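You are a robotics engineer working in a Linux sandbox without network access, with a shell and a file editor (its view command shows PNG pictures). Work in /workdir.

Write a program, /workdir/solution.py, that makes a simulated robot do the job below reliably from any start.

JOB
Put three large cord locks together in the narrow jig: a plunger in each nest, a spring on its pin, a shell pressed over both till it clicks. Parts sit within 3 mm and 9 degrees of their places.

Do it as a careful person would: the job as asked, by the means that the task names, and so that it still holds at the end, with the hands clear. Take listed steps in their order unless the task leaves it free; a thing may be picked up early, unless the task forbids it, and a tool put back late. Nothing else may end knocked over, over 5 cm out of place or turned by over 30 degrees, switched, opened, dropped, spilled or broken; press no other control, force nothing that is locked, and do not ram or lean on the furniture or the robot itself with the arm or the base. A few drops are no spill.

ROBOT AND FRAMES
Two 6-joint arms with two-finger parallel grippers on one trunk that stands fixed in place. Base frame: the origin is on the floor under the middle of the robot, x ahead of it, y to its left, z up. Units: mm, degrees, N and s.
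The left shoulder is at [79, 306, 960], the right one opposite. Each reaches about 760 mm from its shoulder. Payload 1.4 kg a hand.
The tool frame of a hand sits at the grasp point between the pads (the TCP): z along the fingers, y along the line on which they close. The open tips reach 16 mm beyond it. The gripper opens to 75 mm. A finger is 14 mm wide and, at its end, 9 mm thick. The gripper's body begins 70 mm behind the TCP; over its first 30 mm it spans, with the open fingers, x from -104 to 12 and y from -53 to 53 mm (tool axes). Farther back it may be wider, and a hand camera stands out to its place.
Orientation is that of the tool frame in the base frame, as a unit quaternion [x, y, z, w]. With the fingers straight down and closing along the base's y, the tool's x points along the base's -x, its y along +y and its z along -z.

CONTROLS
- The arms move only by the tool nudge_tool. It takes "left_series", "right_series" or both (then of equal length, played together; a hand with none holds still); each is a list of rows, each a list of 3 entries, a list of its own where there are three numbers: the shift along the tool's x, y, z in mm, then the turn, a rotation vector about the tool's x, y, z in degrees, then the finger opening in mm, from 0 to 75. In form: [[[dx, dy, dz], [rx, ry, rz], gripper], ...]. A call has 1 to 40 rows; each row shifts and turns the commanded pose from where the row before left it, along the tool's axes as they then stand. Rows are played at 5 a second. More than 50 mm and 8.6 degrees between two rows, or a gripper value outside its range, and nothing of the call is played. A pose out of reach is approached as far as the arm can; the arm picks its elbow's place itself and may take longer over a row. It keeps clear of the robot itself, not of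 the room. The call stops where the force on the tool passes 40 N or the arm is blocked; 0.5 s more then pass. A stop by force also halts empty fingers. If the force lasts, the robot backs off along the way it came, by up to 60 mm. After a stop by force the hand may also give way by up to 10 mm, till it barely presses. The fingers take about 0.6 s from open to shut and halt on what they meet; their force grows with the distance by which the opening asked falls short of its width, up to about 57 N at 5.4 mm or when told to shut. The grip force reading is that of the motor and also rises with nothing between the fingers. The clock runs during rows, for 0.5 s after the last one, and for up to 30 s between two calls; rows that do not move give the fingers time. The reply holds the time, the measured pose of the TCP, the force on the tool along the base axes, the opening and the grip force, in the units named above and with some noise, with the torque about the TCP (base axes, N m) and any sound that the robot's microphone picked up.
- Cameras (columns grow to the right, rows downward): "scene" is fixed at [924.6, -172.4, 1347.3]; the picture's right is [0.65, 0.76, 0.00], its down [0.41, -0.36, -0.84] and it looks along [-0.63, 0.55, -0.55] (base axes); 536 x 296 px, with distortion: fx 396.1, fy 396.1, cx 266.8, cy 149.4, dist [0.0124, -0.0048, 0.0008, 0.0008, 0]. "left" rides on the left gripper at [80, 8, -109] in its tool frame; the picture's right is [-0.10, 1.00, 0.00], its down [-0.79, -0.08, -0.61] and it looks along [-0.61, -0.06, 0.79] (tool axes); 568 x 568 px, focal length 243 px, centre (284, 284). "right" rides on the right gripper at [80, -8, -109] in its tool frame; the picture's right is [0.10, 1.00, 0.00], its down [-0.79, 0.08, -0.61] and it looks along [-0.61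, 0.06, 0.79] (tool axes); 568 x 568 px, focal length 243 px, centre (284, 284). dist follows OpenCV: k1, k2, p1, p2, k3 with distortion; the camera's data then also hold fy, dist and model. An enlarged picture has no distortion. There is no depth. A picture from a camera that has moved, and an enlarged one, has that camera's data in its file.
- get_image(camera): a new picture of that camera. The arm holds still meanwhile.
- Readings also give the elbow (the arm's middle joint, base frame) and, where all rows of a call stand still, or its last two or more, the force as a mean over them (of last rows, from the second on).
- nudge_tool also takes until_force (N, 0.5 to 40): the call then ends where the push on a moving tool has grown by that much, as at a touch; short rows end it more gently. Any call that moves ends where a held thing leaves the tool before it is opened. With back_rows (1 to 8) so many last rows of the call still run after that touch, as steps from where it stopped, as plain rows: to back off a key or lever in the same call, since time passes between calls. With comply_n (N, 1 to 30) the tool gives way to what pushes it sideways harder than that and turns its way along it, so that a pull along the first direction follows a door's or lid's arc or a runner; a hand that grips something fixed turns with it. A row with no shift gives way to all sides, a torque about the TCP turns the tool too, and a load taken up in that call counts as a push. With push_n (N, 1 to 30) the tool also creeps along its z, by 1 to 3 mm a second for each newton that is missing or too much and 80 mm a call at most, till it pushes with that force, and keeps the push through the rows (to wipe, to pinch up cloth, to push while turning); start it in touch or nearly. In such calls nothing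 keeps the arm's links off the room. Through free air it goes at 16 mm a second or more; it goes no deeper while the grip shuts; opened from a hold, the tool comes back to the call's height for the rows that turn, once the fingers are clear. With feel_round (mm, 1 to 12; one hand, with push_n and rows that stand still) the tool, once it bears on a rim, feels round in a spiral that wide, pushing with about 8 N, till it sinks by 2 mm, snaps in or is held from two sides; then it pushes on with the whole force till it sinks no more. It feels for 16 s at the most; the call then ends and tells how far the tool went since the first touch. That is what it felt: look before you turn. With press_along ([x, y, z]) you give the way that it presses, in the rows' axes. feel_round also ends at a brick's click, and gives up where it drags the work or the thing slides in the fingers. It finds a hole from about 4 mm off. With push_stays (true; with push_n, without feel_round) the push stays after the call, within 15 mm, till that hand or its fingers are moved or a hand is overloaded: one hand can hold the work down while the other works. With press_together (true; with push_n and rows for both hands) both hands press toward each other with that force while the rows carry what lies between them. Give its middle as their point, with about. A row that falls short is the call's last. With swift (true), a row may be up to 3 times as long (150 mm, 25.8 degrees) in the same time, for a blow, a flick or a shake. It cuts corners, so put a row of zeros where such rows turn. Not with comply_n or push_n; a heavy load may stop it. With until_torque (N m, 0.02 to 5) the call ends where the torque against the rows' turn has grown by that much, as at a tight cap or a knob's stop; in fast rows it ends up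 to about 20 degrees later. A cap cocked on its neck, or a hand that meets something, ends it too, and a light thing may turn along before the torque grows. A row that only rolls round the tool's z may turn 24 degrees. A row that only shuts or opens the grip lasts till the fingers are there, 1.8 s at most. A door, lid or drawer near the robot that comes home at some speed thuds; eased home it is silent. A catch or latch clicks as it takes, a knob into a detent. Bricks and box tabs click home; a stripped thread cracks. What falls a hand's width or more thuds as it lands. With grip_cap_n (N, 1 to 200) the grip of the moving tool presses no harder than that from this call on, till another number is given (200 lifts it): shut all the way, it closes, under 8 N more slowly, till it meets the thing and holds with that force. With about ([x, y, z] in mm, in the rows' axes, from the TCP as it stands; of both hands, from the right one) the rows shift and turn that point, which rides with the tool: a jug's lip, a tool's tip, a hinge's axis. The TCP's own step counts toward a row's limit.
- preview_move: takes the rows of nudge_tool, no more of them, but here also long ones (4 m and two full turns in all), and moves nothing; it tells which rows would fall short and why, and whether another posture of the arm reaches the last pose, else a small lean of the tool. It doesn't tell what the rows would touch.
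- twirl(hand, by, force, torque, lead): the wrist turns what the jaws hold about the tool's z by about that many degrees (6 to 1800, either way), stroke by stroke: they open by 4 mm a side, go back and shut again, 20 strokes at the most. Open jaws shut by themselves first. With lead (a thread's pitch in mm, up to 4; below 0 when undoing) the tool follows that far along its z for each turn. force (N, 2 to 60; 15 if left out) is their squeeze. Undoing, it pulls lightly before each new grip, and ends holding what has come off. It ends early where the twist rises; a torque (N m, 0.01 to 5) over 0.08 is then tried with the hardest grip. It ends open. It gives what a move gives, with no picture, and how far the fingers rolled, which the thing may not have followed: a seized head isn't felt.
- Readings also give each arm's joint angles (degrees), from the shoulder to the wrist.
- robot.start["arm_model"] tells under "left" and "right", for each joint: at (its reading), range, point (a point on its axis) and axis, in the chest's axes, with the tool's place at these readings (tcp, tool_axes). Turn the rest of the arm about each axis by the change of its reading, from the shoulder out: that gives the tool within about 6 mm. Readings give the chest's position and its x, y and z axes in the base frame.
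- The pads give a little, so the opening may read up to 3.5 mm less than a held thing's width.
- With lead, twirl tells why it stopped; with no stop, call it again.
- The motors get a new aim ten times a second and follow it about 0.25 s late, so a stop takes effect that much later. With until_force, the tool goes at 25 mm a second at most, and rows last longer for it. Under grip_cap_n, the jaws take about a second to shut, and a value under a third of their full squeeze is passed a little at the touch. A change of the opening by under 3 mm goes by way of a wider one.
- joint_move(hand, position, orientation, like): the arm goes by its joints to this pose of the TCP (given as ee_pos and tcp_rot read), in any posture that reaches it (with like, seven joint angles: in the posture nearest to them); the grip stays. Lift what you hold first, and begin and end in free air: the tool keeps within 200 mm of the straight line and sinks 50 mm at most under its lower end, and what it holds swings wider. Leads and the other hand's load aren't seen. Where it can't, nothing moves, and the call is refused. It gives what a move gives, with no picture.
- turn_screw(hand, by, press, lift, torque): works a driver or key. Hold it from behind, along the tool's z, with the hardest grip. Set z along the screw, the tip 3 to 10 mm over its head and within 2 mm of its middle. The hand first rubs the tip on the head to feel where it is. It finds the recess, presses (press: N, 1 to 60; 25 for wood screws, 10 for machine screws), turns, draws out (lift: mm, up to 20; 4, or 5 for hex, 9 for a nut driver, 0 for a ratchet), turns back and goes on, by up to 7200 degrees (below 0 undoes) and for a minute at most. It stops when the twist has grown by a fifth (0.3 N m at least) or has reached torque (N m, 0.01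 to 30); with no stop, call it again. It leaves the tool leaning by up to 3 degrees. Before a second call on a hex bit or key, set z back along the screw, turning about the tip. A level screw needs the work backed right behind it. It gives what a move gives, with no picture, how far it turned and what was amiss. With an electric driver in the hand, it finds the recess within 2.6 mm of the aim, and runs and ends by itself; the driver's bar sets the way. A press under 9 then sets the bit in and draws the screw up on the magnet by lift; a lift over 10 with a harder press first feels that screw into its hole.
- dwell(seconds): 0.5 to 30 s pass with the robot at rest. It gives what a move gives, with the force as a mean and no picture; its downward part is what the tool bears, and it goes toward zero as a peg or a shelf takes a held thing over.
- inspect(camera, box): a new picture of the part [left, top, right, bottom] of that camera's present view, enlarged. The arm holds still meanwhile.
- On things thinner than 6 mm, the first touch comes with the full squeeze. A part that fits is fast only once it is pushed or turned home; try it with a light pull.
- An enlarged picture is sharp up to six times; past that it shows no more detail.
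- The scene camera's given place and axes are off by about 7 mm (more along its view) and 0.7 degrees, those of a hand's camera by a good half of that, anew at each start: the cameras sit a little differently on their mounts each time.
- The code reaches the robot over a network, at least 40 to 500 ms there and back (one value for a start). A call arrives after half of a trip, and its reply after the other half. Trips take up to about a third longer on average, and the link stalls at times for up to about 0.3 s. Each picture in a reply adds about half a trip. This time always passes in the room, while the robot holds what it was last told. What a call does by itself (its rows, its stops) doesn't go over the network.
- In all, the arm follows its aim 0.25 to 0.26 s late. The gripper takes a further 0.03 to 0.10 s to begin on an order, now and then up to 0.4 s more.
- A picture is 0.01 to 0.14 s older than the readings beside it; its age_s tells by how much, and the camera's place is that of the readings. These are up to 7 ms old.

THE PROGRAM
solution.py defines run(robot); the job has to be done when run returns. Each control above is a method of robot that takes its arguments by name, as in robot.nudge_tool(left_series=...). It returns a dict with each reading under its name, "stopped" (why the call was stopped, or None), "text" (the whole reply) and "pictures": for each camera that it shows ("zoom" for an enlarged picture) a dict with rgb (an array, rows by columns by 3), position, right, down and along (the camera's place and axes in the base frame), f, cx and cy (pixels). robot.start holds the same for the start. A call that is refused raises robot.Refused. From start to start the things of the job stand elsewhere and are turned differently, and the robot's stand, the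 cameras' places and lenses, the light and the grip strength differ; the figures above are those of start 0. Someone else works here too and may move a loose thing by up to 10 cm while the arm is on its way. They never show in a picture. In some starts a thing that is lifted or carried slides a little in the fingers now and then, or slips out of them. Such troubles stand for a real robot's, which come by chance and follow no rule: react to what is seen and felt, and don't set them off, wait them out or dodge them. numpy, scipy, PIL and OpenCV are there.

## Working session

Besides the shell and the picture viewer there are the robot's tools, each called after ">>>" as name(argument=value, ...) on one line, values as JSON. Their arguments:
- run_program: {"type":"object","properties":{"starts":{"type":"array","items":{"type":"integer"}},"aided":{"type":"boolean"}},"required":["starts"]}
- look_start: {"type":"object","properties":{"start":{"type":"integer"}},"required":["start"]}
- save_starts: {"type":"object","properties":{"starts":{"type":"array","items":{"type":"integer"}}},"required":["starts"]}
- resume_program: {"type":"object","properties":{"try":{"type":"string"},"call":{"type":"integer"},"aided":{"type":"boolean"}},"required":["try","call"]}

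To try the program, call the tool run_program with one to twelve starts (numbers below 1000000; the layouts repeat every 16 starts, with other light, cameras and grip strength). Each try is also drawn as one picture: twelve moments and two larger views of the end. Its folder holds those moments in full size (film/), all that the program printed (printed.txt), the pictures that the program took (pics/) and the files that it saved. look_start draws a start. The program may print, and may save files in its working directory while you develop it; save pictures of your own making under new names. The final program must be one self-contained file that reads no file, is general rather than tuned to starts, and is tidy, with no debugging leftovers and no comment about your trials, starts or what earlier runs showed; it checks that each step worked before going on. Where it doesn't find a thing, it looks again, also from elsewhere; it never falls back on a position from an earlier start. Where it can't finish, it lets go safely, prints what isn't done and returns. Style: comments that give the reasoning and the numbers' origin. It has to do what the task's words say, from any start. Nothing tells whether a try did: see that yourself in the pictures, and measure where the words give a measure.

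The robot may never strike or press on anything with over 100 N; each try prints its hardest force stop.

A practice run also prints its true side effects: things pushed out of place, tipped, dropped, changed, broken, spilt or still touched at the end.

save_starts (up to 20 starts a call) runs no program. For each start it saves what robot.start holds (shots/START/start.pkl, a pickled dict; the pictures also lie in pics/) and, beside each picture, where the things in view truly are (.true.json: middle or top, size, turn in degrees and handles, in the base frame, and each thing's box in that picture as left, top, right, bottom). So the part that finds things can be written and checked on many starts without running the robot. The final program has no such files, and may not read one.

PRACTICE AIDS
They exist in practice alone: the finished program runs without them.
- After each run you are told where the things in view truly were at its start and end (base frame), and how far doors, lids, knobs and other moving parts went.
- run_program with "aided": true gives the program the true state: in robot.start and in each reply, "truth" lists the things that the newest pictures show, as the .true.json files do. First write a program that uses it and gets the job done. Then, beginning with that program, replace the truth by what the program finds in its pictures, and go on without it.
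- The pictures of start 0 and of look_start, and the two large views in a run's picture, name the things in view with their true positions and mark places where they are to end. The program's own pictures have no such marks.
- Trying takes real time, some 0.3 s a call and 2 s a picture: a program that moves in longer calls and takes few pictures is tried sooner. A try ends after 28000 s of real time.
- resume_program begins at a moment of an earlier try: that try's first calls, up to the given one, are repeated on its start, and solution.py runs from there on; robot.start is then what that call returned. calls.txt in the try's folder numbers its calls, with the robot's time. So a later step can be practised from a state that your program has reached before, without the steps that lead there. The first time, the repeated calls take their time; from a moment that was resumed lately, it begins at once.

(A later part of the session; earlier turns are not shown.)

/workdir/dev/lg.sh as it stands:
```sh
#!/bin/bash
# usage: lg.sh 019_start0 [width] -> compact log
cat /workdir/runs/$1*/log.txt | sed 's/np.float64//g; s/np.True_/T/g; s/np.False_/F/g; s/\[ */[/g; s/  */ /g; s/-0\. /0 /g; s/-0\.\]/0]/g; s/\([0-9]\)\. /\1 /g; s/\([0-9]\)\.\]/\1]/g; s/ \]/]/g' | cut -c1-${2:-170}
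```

```bash
cd /workdir/dev; ./lg.sh 026_start8 | grep -E "CAPTURE|TRY|at |BLOCKED|grip|Setback" | head -150
```

```text
 grip 1 14 13.8 
 grip 4 14 14.1 
 grasp left cost 0.0 (seat 0.0) [54.9 -65.8 20.4] axis [0 -1 0] tilt 21 rough False cpu 0
 grasp left cost 0.0 (seat 0.0) [55 -65.7 20.5] axis [0 -1 0] tilt 24 rough False cpu 0
 at 17.0 miss [0.9 -1.9 -1.6 0.7 0.3 0] side -1.0 F2 n1 
 at 0.0 miss [-0.2 -1.5 0.3 0 -0.2 -0.1] side -1.4 F1 n1 
 grip 39 0 5.5 
 at 10.0 miss [-1.1 -0.1 1.1 -0.2 0.2 -0.1] side 0.5 F2 n1 
 at 10.0 miss [-0.8 -1.3 -0.1 -0.2 0.2 -0.2] side -0.8 F1 n3 
 at 10.0 miss [-0.3 0 0.3 -0.1 -0.1 -0.2] side 0.2 F2 n1 
 at 1.0 miss [0 0.2 2.7 -0.1 -0.1 -0.2] side 0.2 F5 n1 
 grip 61 14.5 14.4 
 grasp left cost 0.0 (seat 0.0) [-92.1 -239.6 8.4] axis [0.6 0.8 0] tilt 18 rough False cpu 1
 grasp left cost 0.0 (seat 0.0) [-91.8 -239.6 8.6] axis [0.6 0.8 0] tilt 18 rough False cpu 0
 at 13.1 miss [-1 -0.3 -1.2 -0.4 -0.3 -0.1] side -0.2 F2 n1 
 at 0.0 miss [-0.5 -0.5 -0.1 -0.5 -0.3 0] side -0.5 F1 n1 
 grip 77 0 4.1 
 at 12.3 miss [0 -1.8 0 0.9 0 -0.4] side -1.6 F1 n1 
 at 12.3 miss [-0.8 -1 0.5 0.8 0.4 -0.4] side -0.5 F0 n1 
CAPTURE spring out in jig [0.9 0.44 0] q [17.62 42.04 85.64 36.12 79.27 -38.13]
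 TRY [0 0] top [0.5 -0.6 0.5] then [0.5 0.1 0] 0 hold [-0.1 0 -0.3] [0 0 0]
 TRY [-0.8 0] top [-1.2 -0.4 0.3] then [-0.3 -0.5 0.6] 2 hold [-0.1 0 -0.3] [0 0 0]
 TRY [0 -0.8] top [-0.7 -1.8 0.4] then [0.2 -1.3 3] 6 hold [-0.2 0 -0.6] [0 0 0]
 TRY [0 0.8] top [-0.5 0.5 0.3] then [-0.2 0.7 -0.2] 0 hold [-0.2 0 -0.6] [0 0 0]
 TRY [0.8 0] top [0.4 -1.5 0.6] then [2.7 0 3.1] 6 hold [-0.2 0 -0.6] [0 0 0]
 TRY [-0.8 -0.8] top [-1.3 -0.7 -0.1] then [-0.6 -0.4 3.2] 6 hold [-0.2 0 -0.6] [0 0 0]
 TRY [-0.8 0.8] top [-1.6 0 -0.1] then [-0.3 0.6 -0.1] 1 hold [-0.2 0 -0.5] [0 0 0]
 TRY [0.8 -0.8] top [0.3 -0.5 -0.3] then [1.4 -0.1 3.2] 6 hold [-0.2 0 -0.5] [0 0 0]
 TRY [0.8 0.8] top [0.9 -0.5 0.3] then [2.1 0.2 2.7] 6 hold [0 0 -0.2] [0 0 0]
 TRY [-1.6 0] top [-1.3 0 0] then [-1.4 -0.1 1.2] 1 hold [0 0 -0.2] [0 0 0]
 TRY [0 -1.6] top [-0.4 -2.2 -0.2] then [0.4 -1.7 3.4] 6 hold [-0.2 0 -0.7] [0 0 0]
 TRY [0 1.6] top [0.2 1.3 -0.3] then [1.3 1.7 3.2] 6 hold [-0.2 0 -0.7] [0 0 0]
 TRY [1.6 0] top [0.9 -1 0.8] then [2.7 -0.3 3.2] 6 hold [-0.1 0 -0.4] [0 0 0]
 TRY [-1.6 -0.8] top [-2.2 -1.2 -1] then [-0.8 -0.4 2.8] 6 hold [-0.1 0 -0.4] [0 0 0]
 TRY [-1.6 0.8] top [-2.5 0 -1.5] then [-0.6 0.9 2.5] 4 hold [0.1 0 0.4] [0 0 0]
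 TRY [-0.8 -1.6] top [-1.8 -2 -0.8] then [0.3 -0.9 2.3] 6 hold [0.1 0 0.4] [0 0 0]
 TRY [-0.8 1.6] top [-1.1 0.8 0.2] then [-0.9 1.2 0.7] 1 hold [-0.1 0 -0.3] [0 0 0]
 TRY [0.8 -1.6] top [1.1 -1.8 0.4] then [1.5 -1.7 3.2] 7 hold [-0.1 0 -0.3] [0 0 0]
 TRY [0.8 1.6] top [0.8 1.2 -1.3] then [2.1 1.9 2.7] 6 hold [0 0 0.1] [0 0 0]
 TRY [1.6 -0.8] top [1.1 -1.3 -0.5] then [1.8 -1.2 2.4] 8 hold [0 0 0.1] [0 0 0]
 TRY [1.6 0.8] top [1.6 0 0.9] then [3.2 0.5 3.1] 7 hold [-0.2 0 -0.6] [0 0 0]
 TRY [-1.6 -1.6] top [-2.4 -2.2 -0.1] then [-0.4 -1.1 3] 7 hold [-0.2 0 -0.6] [0 0 0]
 TRY [-1.6 1.6] top [-1.3 0.4 -0.6] then [-1.6 0.6 -1.1] 1 hold [-0.1 0 -0.3] [0 0 0]
 TRY [1.6 -1.6] top [2.1 -1.8 0.4] then [1.9 -1.9 1.9] 3 hold [-0.1 0 -0.3] [0 0 0]
 TRY [1.6 1.6] top [2.1 1.6 -0.3] then [2.8 1.8 2.7] 6 hold [0 0 0.1] [0 0 0]
 at 12.3 miss [0.5 -2 0.6 -0.5 -0.5 -0.4] side -2.0 F1 n1 
 at 12.3 miss [-0.4 -0.7 0.3 -0.6 -0.4 -0.2] side -0.4 F-0 n5 
 at 5.0 miss [-0.5 -0.4 0.5 -0.8 -0.3 -0.5] side -0.1 F1 n1 
 grip 216 13.1 12.6 
 grasp left cost 1.4 (seat 1.4) [-147.9 -129 14] axis [0 -1 0] tilt 18 rough False cpu 0
 grasp left cost 1.4 (seat 1.4) [-147.5 -128.9 14.3] axis [0 -1 0] tilt 18 rough False cpu 0
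 at 22.5 miss [2.3 -0.1 1.1 -0.5 0.2 -0.2] side -0.3 F1 n1 
 at 0.0 miss [-0.7 -0.2 0.2 -0.3 0.4 -0.2] side -0.2 F1 n1 
 grip 232 0 11.4 
 at 27.4 miss [-0.2 -0.4 0.4 -0.3 -0.6 -0.2] side -0.3 F1 n1 
CAPTURE shell out in jig [0.9 0.44 0] q [16.58 36.82 93.79 26.21 78.55 -27.65]
 TRY [0 0] top [0.8 -1.1 1] then [4.3 1 3.7] 4 hold [0 0.1 -0.3] [-0.6 0 -0.2]
 TRY [0 -0.8] top [-0.6 -0.8 -0.6] then [2.8 1.3 3.4] 6 hold [0 0.1 -0.3] [-0.6 0 -0.2]
 TRY [0 0.8] top [-1.4 0.1 -0.6] then [-0.9 0.1 -0.8] 1 [-0.5 0.5 -0.1] 0 hold [0 0.1 -0.2] [-0.7 -0.1 -0.2]
 TRY [0 -1.6] top [-0.5 -2 -0.5] then [4 0.6 3.9] 4 hold [0 0.1 -0.2] [-0.7 -0.1 -0.2]
 TRY [0 1.6] top [-0.8 1.1 -0.8] then [3.4 2.3 3.8] 8 hold [0 0.1 -0.2] [-0.8 -0.3 -0.3]
 TRY [-2 0] top [-2.3 -0.2 -0.4] then [-2.5 -0.6 -1] 1 [-2.1 -0.1 0.4] 1 hold [0 0.1 -0.2] [-0.8 -0.3 -0.3]
 TRY [2 0] top [1.4 -0.8 0.6] then [2.4 -0.4 0.6] 2 [1 -0.9 -0.1] 1 hold [-0.1 0.1 -0.1] [-0.8 -0.2 -0.3]
 TRY [-2 -0.8] top [-1.7 -1 -0.4] then [-0.9 0 -0.6] 1 [-2.8 -0.8 0] 1 hold [-0.1 0.1 -0.1] [-0.8 -0.2 -0.3]
 TRY [-2 0.8] top [-2.2 0.7 -0.4] then [-2.6 0.3 -0.6] 2 [-1.9 -0.1 0.1] 1 hold [-0.1 0.1 -0.1] [-0.8 -0.3 -0.3]
 TRY [2 -0.8] top [2.3 -0.1 -0.3] then [5.7 2.1 3.2] 6 hold [-0.1 0.1 -0.1] [-0.8 -0.3 -0.3]
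 TRY [2 0.8] top [1.7 -0.2 -0.2] then [2.7 0.1 -0.3] 1 [2.4 -0.3 0.4] 0 hold [-0.1 0.1 -0.1] [-0.9 -0.3 -0.3]
 TRY [-2 -1.6] top [-2.8 -1.5 -0.6] then [-2.4 -1.2 -0.4] 1 [-0.6 -0.2 0.1] 1 hold [-0.1 0.1 -0.1] [-0.9 -0.3 -0.3]
 TRY [-2 1.6] top [-3.4 0.5 -2.3] then [-4.6 -0.4 -1.1] 2 [-1.8 1.4 0.3] 1 hold [1.3 0.1 1.5] [-0.8 1.3 -0.3]
 TRY [2 -1.6] top [1.6 -2.4 -0.3] then [6.1 0.7 3.4] 6 hold [1.3 0.1 1.5] [-0.8 1.3 -0.3]
 TRY [2 1.6] top [3.3 1.9 0.5] then [6.6 3.6 3.8] 6 hold [1.3 0.1 1.7] [-0.9 0.9 -0.3]
 at 27.4 miss [-0.1 -0.7 0.1 -0.2 -0.2 0.4] side -0.5 F1 n1 
 at 27.4 miss [-0.4 -0.7 -0.1 -0.4 0.3 0.4] side -0.4 F1 n1 
 at 19.0 miss [0.2 0.4 -0.3 -0.2 -0.2 0.3] side 0.3 F1 n1 
 at 11.5 miss [-0.4 0 0 -0.1 -0.2 0.2] side 0.2 F2 n1 
 at 4.0 miss [0 0.2 0.4 -0.3 0 0] side 0.2 F3 n1 
 grip 335 20.4 20.6 
```

```bash
cd /workdir/dev; cat e24.py; wc -l p*.py; cat p92_job.py
```

```text
def run(robot, old=None):
    job = begin(robot, old); B = job.bench; R = _R[0]; rnd = np.random.default_rng(0)
    real = Job.approach
    def capture(s, goal, point, axes, stages, leeway, look):
        arm, part = s.arm, s.held
        if part is None or len(stages) < 2 or part.kind is PLUNGER or s.tested.get(part.kind): return real(s, goal, point, axes, stages, leeway, look)
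        s.tested[part.kind] = 1; key = stages[:3][-1][0]; top = stages[0][0]
        real(s, goal, point, axes, stages[:1], 0.6, look)
        J = axes(); out = unit((part.T[:3, 3] - arm.chain.points[0]) * [1, 1, 0]); print('CAPTURE', part.kind.name, 'out in jig', J.T @ out, 'q', arm.q / DEG)
        offs = grid([-1.6, -0.8, 0, 0.8, 1.6], [-1.6, -0.8, 0, 0.8, 1.6]) if part.kind is SPRING else grid([-2, 0, 2], [-1.6, -0.8, 0, 0.8, 1.6])
        offs = offs[np.argsort(np.linalg.norm(offs, axis=1), kind='stable')]
        for k, o in enumerate(offs):
            g = lambda h: shift(J @ [*o, 0]) @ goal(h)
            aim = lambda h: arm.raked(g(key), point, h - key) if h > key else g(h)
            arm.land(aim(top), point, 0.5)
            if k % 2 == 0: look(0)
            e0 = J.T @ (apply(arm.tool.T, point) - apply(goal(top), point)); es = []
            for h, _ in stages[1:3]:
                arm.descend(lambda a: aim(h + a), point)
                e = J.T @ (apply(arm.tool.T, point) - apply(goal(h), point)); es += [e.round(1), round(arm.force[2])]
                if e[2] > 2: break
            print('  TRY', o, 'top', e0.round(1), 'then', *es, 'hold', showgap(part.local, s.hold) if s.hold is not None else None)
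            arm.rise(top - h)
        return real(s, goal, point, axes, stages, leeway, look)
    Job.approach = capture; job.tested = {}
    job.advance(); job.order = job.order[:3]
    job.work(); job.finish()
    print('END', R.n, R.t); _b.print('calls', R.n, 'time', R.t, 'setbacks', dict(job.setbacks))
    93 p1_geom.py
    88 p2_shape.py
   196 p3_models.py
   332 p4_fit.py
    96 p5_kin.py
   307 p6_arm.py
   134 p7_space.py
   248 p8_find.py
   244 p90_plan.py
   326 p91_bench.py
   423 p92_job.py
  2487 total


# ----------------------------------------------------------------------------
# Taking and placing.
# ----------------------------------------------------------------------------
# Where a part pauses on its way down: mm over its place, and how far its lower end may be off there
# (x, y, z in mm, then degrees). Just before it enters, the limits are about half of what the chamfers
# take up. Once it is in, only its height counts. No step is long enough to press hard if it is blocked.
ANY = np.inf
STAGES = {
    PLUNGER: [(10.0, (1.5, 1.2, 1.5, 2.0, 2.5, 2.0)), (1.0, (3.0, 3.0, 3.2, 8, 8, 8))],
    SPRING: [(12.3, (1.2, 1.2, 1.5, 3.0, 3.0, ANY)), (SPRING.drop, (2.5, 2.5, 2.0, 12, 12, ANY))],
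    SHELL: [(27.4, (1.5, 1.2, 1.5, 2.0, 2.5, 1.5)), (19.0, (2.5, 2.0, 2.5, 4, 4, 3)),
            (11.5, (ANY, ANY, 2.0, ANY, ANY, ANY)), (4.0, (ANY, ANY, 3.0, ANY, ANY, ANY))],
}
# Where to try, in mm along and across the hand camera's line of sight. Along it the eyes are less sure.
SEARCH = (0, 0), (0, 0), (1, 0), (-1, 0), (0, 0.9), (0, -0.9), (2, 0), (-2, 0)
# A shell clicks at 4 to 8 N.
PUSHES = 10, 16, 22


def lowest(T, shape):
    return apply(T, shape.corners)[:, 2].min()


def highest(T, shape):
    return apply(T, shape.corners)[:, 2].max()


class Job:
    def __init__(self, robot):
        self.bench = Bench(robot)
        self.order = [(kind, nest) for nest in NESTS for kind in KINDS]
        self.setbacks = collections.Counter()    # by nest
        self.nest = self.planner = None       # of the present step
        self.arm = self.held = None           # the arm at work, and the part in its hand
        self.hold = None                      # where that part was when the fingers shut, if it has kept to that
        self.offers = 0                       # how often that part has been brought to its nest
        self.failed = []                      # grasps that came to nothing: the arm and the tool's pose

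    # --- Guiding the hand by eye --------------------------------------------
    def watch(self, bodies, shaken=False):
        """Look with the hand's camera and the scene camera, and fit the hand and these bodies anew.

        Returns the hand's view. `shaken` allows for a carry since the last look.
        """
        bench, arm, held = self.bench, self.arm, self.held
        if held and arm.empty:
            raise Mishap(f'the {held.kind.name} is no longer in the hand')
        middle = np.mean([apply(arm.tool.T, FINGER_TIP * Z)] + [b.T[:3, 3] for b in bodies], 0)
        own, scene = arm.look(middle, 45), bench.scene.look(middle, 40)
        for body in bodies:
            if body is held and held.kind is SPRING and self.hold is not None:
                # Between the fingers too little of it shows to tell its tilt. It only slides along itself.
                cov = spread(0.05, 0.1)
                cov[:3, :3] += np.outer(self.hold[:3, 2], self.hold[:3, 2]) * 2 ** 2
                held.reset(self.hold @ shift(0, 0, miss(self.hold, held.local)[2]), cov)
            elif body is held:
                # It may slide and turn between the pads, but hardly any other way.
                body.loosen(np.array([0.4, 0.03, 0.4]) * (1 + shaken), np.array([0.1, 1.5, 0.1]) * (1 + shaken))
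            else:
                body.loosen([0.15, 0.15, 0.03], [0.3, 0.3, 0.01 if body.kind is SPRING else 0.5])
        seek = 2 + 2 * shaken
        sights = [(own, bench.jig, seek), (scene, arm.body, seek)]
        if not bench.nests_near(middle, 10):
            sights.insert(1, (own, bench.board, seek))
        sights += [(view, body, seek) for body in bodies for view in (scene, own)]
        seen = dict(zip(sights, observe(sights, bench.things)))
        if held and (seen[own, held, seek] or 0) < 0.7:
            share, T = seek_in_plane([own, scene], held.kind, held.T, arm.tool.T, 10, 48,
                                     [t for t in bench.things if t is not held])
            if share > max(seen[own, held, seek] or 0, 0.6):
                held.reset(inv(arm.tool.T) @ T, spread([1, 0.3, 1], [1, 3, 1]))
                if self.hold is not None and (np.abs(miss(self.hold, held.local)) > (3, 3, 9, 15, 15, ANY)).any():
                    self.hold = None
                seen = dict(zip(sights, observe([(view, body, 0) for view, body, _ in sights], bench.things)))
        for body in bodies:
            results = [seen[view, body, seek] for view in (scene, own)]
            if not any(results) and (body is held or results != [None, None]):
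                bench.unsure |= {body.nest} - {None}
                raise Mishap(f'the {body.kind.name} is not where it should be')
        return own

    def approach(self, goal, point, axes, stages, leeway, look):
        """Bring a point of the hand down in stages to goal(height), and check it by eye at each.

        At the first stage it tries till it is within a leeway across the arm's plane. If it is out of
        bounds at a later one, it goes back up and returns False.
        """
        arm, key = self.arm, stages[:3][-1][0]

        def aim(height):
            return arm.raked(goal(key), point, height - key) if height > key else goal(height)

        def within(height, limits):
            frame = pose(axes(), apply(aim(height), point))
            return np.abs(miss(frame, arm.tool.T @ inv(aim(height)) @ frame) / limits).max() < 1

        top, limits = stages[0]
        for attempt in range(8):
            arm.land(aim(top), point, leeway + (attempt == 0))
            look(0)
            # The joints' jitter is of the order of the limits, so these widen a little with each try.
            more = 1 + 0.12 * attempt
            if within(top, more * np.array(limits)) and abs(arm.aside(aim(top), point)) < more * leeway:
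                break
        else:
            raise Mishap('the hand did not get to its place')
        for stage, (height, limits) in enumerate(stages[1:], 1):
            arm.descend(lambda above: aim(height + above), point)
            look(stage)
            if not within(height, limits):
                arm.rise(top - height)
                return False
        return True

    def hover(self, tool, least):
        """Travel to at least so high over a pose, and as high as it takes to be 8 mm clear of all."""
        bench, arm = self.bench, self.arm
        tools = np.array([shift(0, 0, least + more) @ tool for more in range(0, 50, 5)])
        clear = bench.space().hand(tools, hand_balls(round(arm.opening))).min(0)
        goal = tools[np.where(arm.chain.inverse(tools)[1] > 2 * DEG, clear, -99).argmax()]
        way = gap(goal, arm.tool.T)
        if norm(way[:3]) > 8 or norm(way[3:]) > 8 * DEG:
            bench.travel(arm, arm.joints(goal))
            bench.fix(arm)

    # --- Taking ---------------------------------------------------------------
    def grudge(self, arm, part, tools):
        """Further costs for grasps: where one has failed, other parts and other grasps go first."""
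        costs = np.zeros(len(tools))
        for other, T in self.failed:
            if norm(apply(T, FINGER_TIP * Z) - part.T[:3, 3]) < 25:
                costs += 1 + 3 * (other is arm) * ((tools[:, :3, :3] * T[:3, :3]).sum((1, 2)) > 1 + 2 * np.cos(20 * DEG))
        return costs

    def confirm(self, part):
        """Identify a loose part anew, from close by and from two sides."""
        bench, arm = self.bench, self.arm
        bench.track()
        own, scene = views = arm.look(part.T[:3, 3], 55), bench.scene.look(part.T[:3, 3], 40)
        bench.parts.remove(part)
        observe([(own, bench.jig, 2), (own, bench.board, 2), (scene, arm.body, 3)], [*bench.things, part])
        arm.sync()
        found = identify(views, own.project(part.T[:3, 3]), [SPRING] if part.kind is SPRING else [PLUNGER, SHELL],
                         bench.levels, bench.things)
        if found is None:
            bench.ghosts.append(part)
            bench.stale = True
            raise Mishap(f'the {part.kind.name} does not lie where it was seen')
        bench.parts.append(found)
        observe([(view, found, 0) for view in views], bench.things)
        return found

    def reach_for(self, grasp):
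        """Bring the open hand over a part. Returns how far the fingertips are to go below its top."""
        part, self.arm = grasp.part, grasp.arm
        self.bench.introduce(self.arm)
        tool = part.T @ grasp.grip
        space = self.bench.space(without=[part], nest=part.nest)
        for play in (6.0, 4.5, grasp.play):
            self.arm.opening = min(grasp.span + 2 * play, 75)
            if (space.hand(tool[None], hand_balls(grasp.span, play))[:, 0]
                    >= np.minimum(space.hand(tool[None], hand_balls(grasp.span, grasp.play))[:, 0], 4) - 0.01).all():
                break
        depth = highest(part.T, part.shape) - lowest(tool, finger_shape(self.arm.opening)) + 1.5
        self.hover(tool, depth + 20)
        return depth

    def fetch(self, kind, nest):
        """Take up a part for this step: a loose one, or the one that does not sit right in the nest."""
        bench, part = self.bench, self.bench.seated(kind, nest)
        if not part and not any(p.doubt < 5 for p in bench.loose(kind)):
            bench.review(8)
            if bench.unsure:
                return
        parts = [part] if part else bench.loose(kind)
        if not parts:
            raise Mishap(f'no {kind.name} was found')
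        self.planner = Planner(bench, kind, nest)
        grasp = self.planner.grasp(parts, self.grudge)
        if grasp is None:
            bench.stale = True
            raise Mishap(f'no way was found to take a {kind.name}')
        attempt = grasp.arm, grasp.part.T @ grasp.grip
        try:
            self.reach_for(grasp)
            if not part:
                part = self.confirm(grasp.part)
                plan = self.planner.grasp([part], self.grudge) if part.kind is kind and not bench.stale else None
                if plan is None or plan.cost > grasp.cost + 2 + 8 * (len(parts) == 1):
                    return
                grasp = plan
            self.take(grasp)
        except Mishap:
            self.failed.append(attempt)
            bench.unsure |= {grasp.part.nest} - {None}
            raise

    def take(self, grasp):
        arm, part, kind = grasp.arm, grasp.part, grasp.part.kind
        depth = self.reach_for(grasp)

        def goal(height):
            return shift(0, 0, height) @ part.T @ grasp.grip

        # The pads have 10 mm to catch the part with; a spring is only 5 wide.
        slack, play = 1.5 if kind is SPRING else 2.0, (arm.opening - grasp.span) / 2
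        stages = [(depth + 2, (2.5, max(play - 2, 1), 2.5, 4, 5, 4)), (0, (slack, 1.8, 1.5, 3, 4, 3))]
        if not any(self.approach(goal, 12 * Z, lambda: goal(0)[:3, :3], stages, min(0.3 * play, 1.0),
                                 lambda stage: self.watch([part])) for _ in range(4)):
            raise Mishap(f'the fingers did not get round the {kind.name}')
        before = inv(arm.tool.T) @ part.T
        arm.grip(0)
        if arm.empty or arm.width > (grasp.span if grasp.rough else grasp.width) + 1.5:
            raise Mishap(f'the grip is not as wide as the {kind.name}')
        # The pads centre the part and square it up.
        if arm.width < grasp.width + 1.5:
            across = before[:3, :3] @ grasp.axis
            before = pose(swing(across, Y * np.sign(across[1])) @ before[:3, :3], before[:3, 3])
        before[1, 3] = 0
        part.parent, self.held, self.offers = arm.tool, part, 0
        part.reset(before, spread([1.0, 0.2, 1.0], [1.0, 3.0, 1.0]) * (9 if grasp.rough else 1))
        self.hold = None if grasp.rough else before
        if kind is SHELL and part.nest is not None and (
                part.clicked or miss(self.bench.seat(kind, part.nest), part.T)[2] < 4):
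            self.press()
        else:
            part.nest, part.home = None, False
            arm.rise(depth + 12)
            self.watch([part], True)

    # --- Placing --------------------------------------------------------------
    def deliver(self):
        """Put the held part in its nest. If that cannot be done with this hold, set it down for another."""
        wanted = (self.held.kind, self.nest) in self.next_steps() and self.nest not in self.bench.unsure
        self.offers += 1
        if self.offers > 6:
            self.put_away()
            return
        target, final = self.planner.target(self.arm, self.held, 0 if wanted and self.offers <= 3 else np.inf)
        if final:
            self.insert(target)
        else:
            self.set_down(target)

    def lower(self, place, stages, leeway, below=()):
        """Carry the held part to place() and bring it down there in stages.

        If it comes to rest on the way, the eyes may be a little off: the next tries are round about.
        """
        bench, arm, part, first = self.bench, self.arm, self.held, self.held.local

        def goal(height):
            return shift(offset + height * Z) @ place() @ inv(part.local)

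        def look(stage):
            view = self.watch([*below, part], stage is None)
            if norm(miss(first, part.local)[3:]) > 9:
                raise Mishap(f'the {part.kind.name} has turned in the fingers')
            if part.kind is SHELL and below and not stage:
                if spring_shows(view, below[0], [t for t in bench.things if t is not below[0]]) is False:
                    bench.unsure.add(self.nest)
                    raise Mishap('the spring is not on its pin')

        offset = np.zeros(3)
        self.hover(goal(0), stages[0][0] + 14)
        look(None)
        along = unit((part.T[:3, 3] - arm.camera.node.T[:3, 3]) * [1, 1, 0])
        for step in SEARCH:
            offset = step[0] * along + step[1] * np.cross(Z, along)
            foot = apply(inv(goal(0)), place()[:3, 3] + offset - part.kind.height(place()[:3, :3]) * Z)
            if self.approach(goal, foot, lambda: bench.jig.T[:3, :3], stages, leeway, look):
                return
        raise Mishap(f'the {part.kind.name} did not go in')

    def insert(self, target):
        bench, part, kind, nest = self.bench, self.held, self.held.kind, self.nest
        twin = inv(bench.seat(kind, nest)) @ target
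        self.lower(lambda: bench.seat(kind, nest) @ twin, STAGES[kind], 0.45,
                   [] if kind is PLUNGER else [bench.seated(PLUNGER, nest)])
        part.nest = nest
        if kind is SHELL:
            self.press()
        else:
            self.let_go()
            bench.examine(nest, self.arm)

    def press(self):
        """Push the held shell down, harder step by step till it clicks, and let go."""
        arm, shell = self.arm, self.held
        arm.sounds.clear()
        arm.sink(max(miss(self.bench.seat(SHELL, shell.nest), shell.T)[2] - 1.5, 0))
        push = 0
        for harder in PUSHES:
            if not shell.clicked and arm.load < PUSHES[-1] or not push:
                arm.bear_down(push, harder)
                push = harder
                shell.clicked |= any(word in sound for sound in arm.sounds for word in ('snap', 'click'))
        arm.bear_down(push, 0)
        self.let_go()
        self.bench.examine(shell.nest, arm)

    def set_down(self, target):
        part = self.held
        self.lower(lambda: target, [(5.0, (8, 8, 2.0, 3, 3, ANY))], 5.0)
        self.arm.sink(lowest(part.T, part.shape) - TABLE - 0.3)
        self.let_go()
        self.confirm(part)

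    def put_away(self):
        """Set down by touch what the hand holds, as it is, on the nearest free spot."""
        bench, arm = self.bench, self.arm
        base, tip = arm.chain.points[0], apply(arm.tool.T, FINGER_TIP * Z)
        tools = []
        for spot in bench.free_spots():
            turn = screw(Z, tip, heading(spot - base) - heading(tip - base))
            tools.append(shift(spot + 6 * Z - tip) @ turn @ arm.tool.T)
        tools = np.array(tools)
        costs = tool_costs(arm, tools, round(arm.width + 1), bench.space(), bench.scene.node.T[:3, 3], 1.0)
        self.hover(tools[costs.argmin()], 40)
        while arm.load < TOUCH and lowest(arm.tool.T, finger_shape(arm.width)) > TABLE + 4:
            arm.sink(2.5)
        self.let_go()
        bench.stale = True

    def let_go(self):
        arm, part = self.arm, self.held
        T = part.T
        self.bench.unsure |= {part.nest} - {None}
        part.parent = self.held = None
        part.reset(T, spread(1, 3))
        arm.grip(arm.width + 9)
        arm.rise(highest(T, part.shape) - lowest(arm.tool.T, finger_shape(arm.width)) + 14)

    # --- The whole job --------------------------------------------------------
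    def recover(self):
        """Get the hand into free air after a mishap, and find out whether it still holds its part."""
        bench, arm, part = self.bench, self.arm, self.held
        if arm is None:
            return
        if part and part.nest is not None:
            self.let_go()
        elif not part and not arm.empty:
            arm.grip(arm.width + 6)
        arm.rise(max(TABLE + 60 - lowest(arm.tool.T, finger_shape(arm.width)), 0) + 15 * (part is not None))
        if self.held and arm.empty:
            bench.parts.remove(part)
            bench.unsure |= bench.nests_near(part.T[:3, 3], 30)
            bench.stale, self.held = True, None
        elif self.held:
            self.offers += 1
            if self.offers <= 6:
                bench.fix(arm)
                self.watch([part], True)

    def undone(self):
        return [step for step in self.order if not (self.bench.seated(*step) and self.bench.seated(*step).home)]

    def next_steps(self):
        """The first open step of each nest, in order. A nest that keeps giving trouble waits, then is given up."""
        firsts = {}
        for kind, nest in self.undone():
            firsts.setdefault(nest, (kind, nest))
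        return sorted((step for step in firsts.values() if self.setbacks[step[1]] < 20),
                      key=lambda step: self.setbacks[step[1]] // 5)

    def advance(self):
        """Do the next thing that is due. Returns False if there is none."""
        bench = self.bench
        if bench.leaflet is None:
            if self.setbacks[None] >= 3:
                return False
            bench.survey()
            self.order = best_order(bench)
        elif self.held:
            self.deliver()
        elif bench.unsure:
            bench.examine(min(bench.unsure))
        elif bench.stale:
            bench.review(4)
        elif self.next_steps():
            kind, self.nest = self.next_steps()[0]
            self.fetch(kind, self.nest)
        else:
            return False
        return True

    def work(self):
        troubled = checked = False
        for _ in range(200):
            try:
                if troubled:
                    self.recover()
                troubled = False
                if not self.advance():
                    if checked:
                        return
                    self.bench.stale = checked = True
            except Exception as trouble:
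                print('Setback:', trouble)
                troubled = True
                self.setbacks[self.nest] += 1
                if sum(self.setbacks.values()) > 60:
                    return

    def finish(self):
        """Leave both hands empty and out of the way, and tell what is not done."""
        for step in (self.recover, lambda: self.held and self.put_away(), self.bench.park):
            try:
                step()
            except Exception as trouble:
                print('While clearing away:', trouble)
        for kind, nest in self.undone():
            print(f'Not done: the {kind.name} of nest {nest + 1}.')
        if not self.undone():
            print('All three cord locks are put together.')


def run(robot):
    job = Job(robot)
    job.work()
    job.finish()
```

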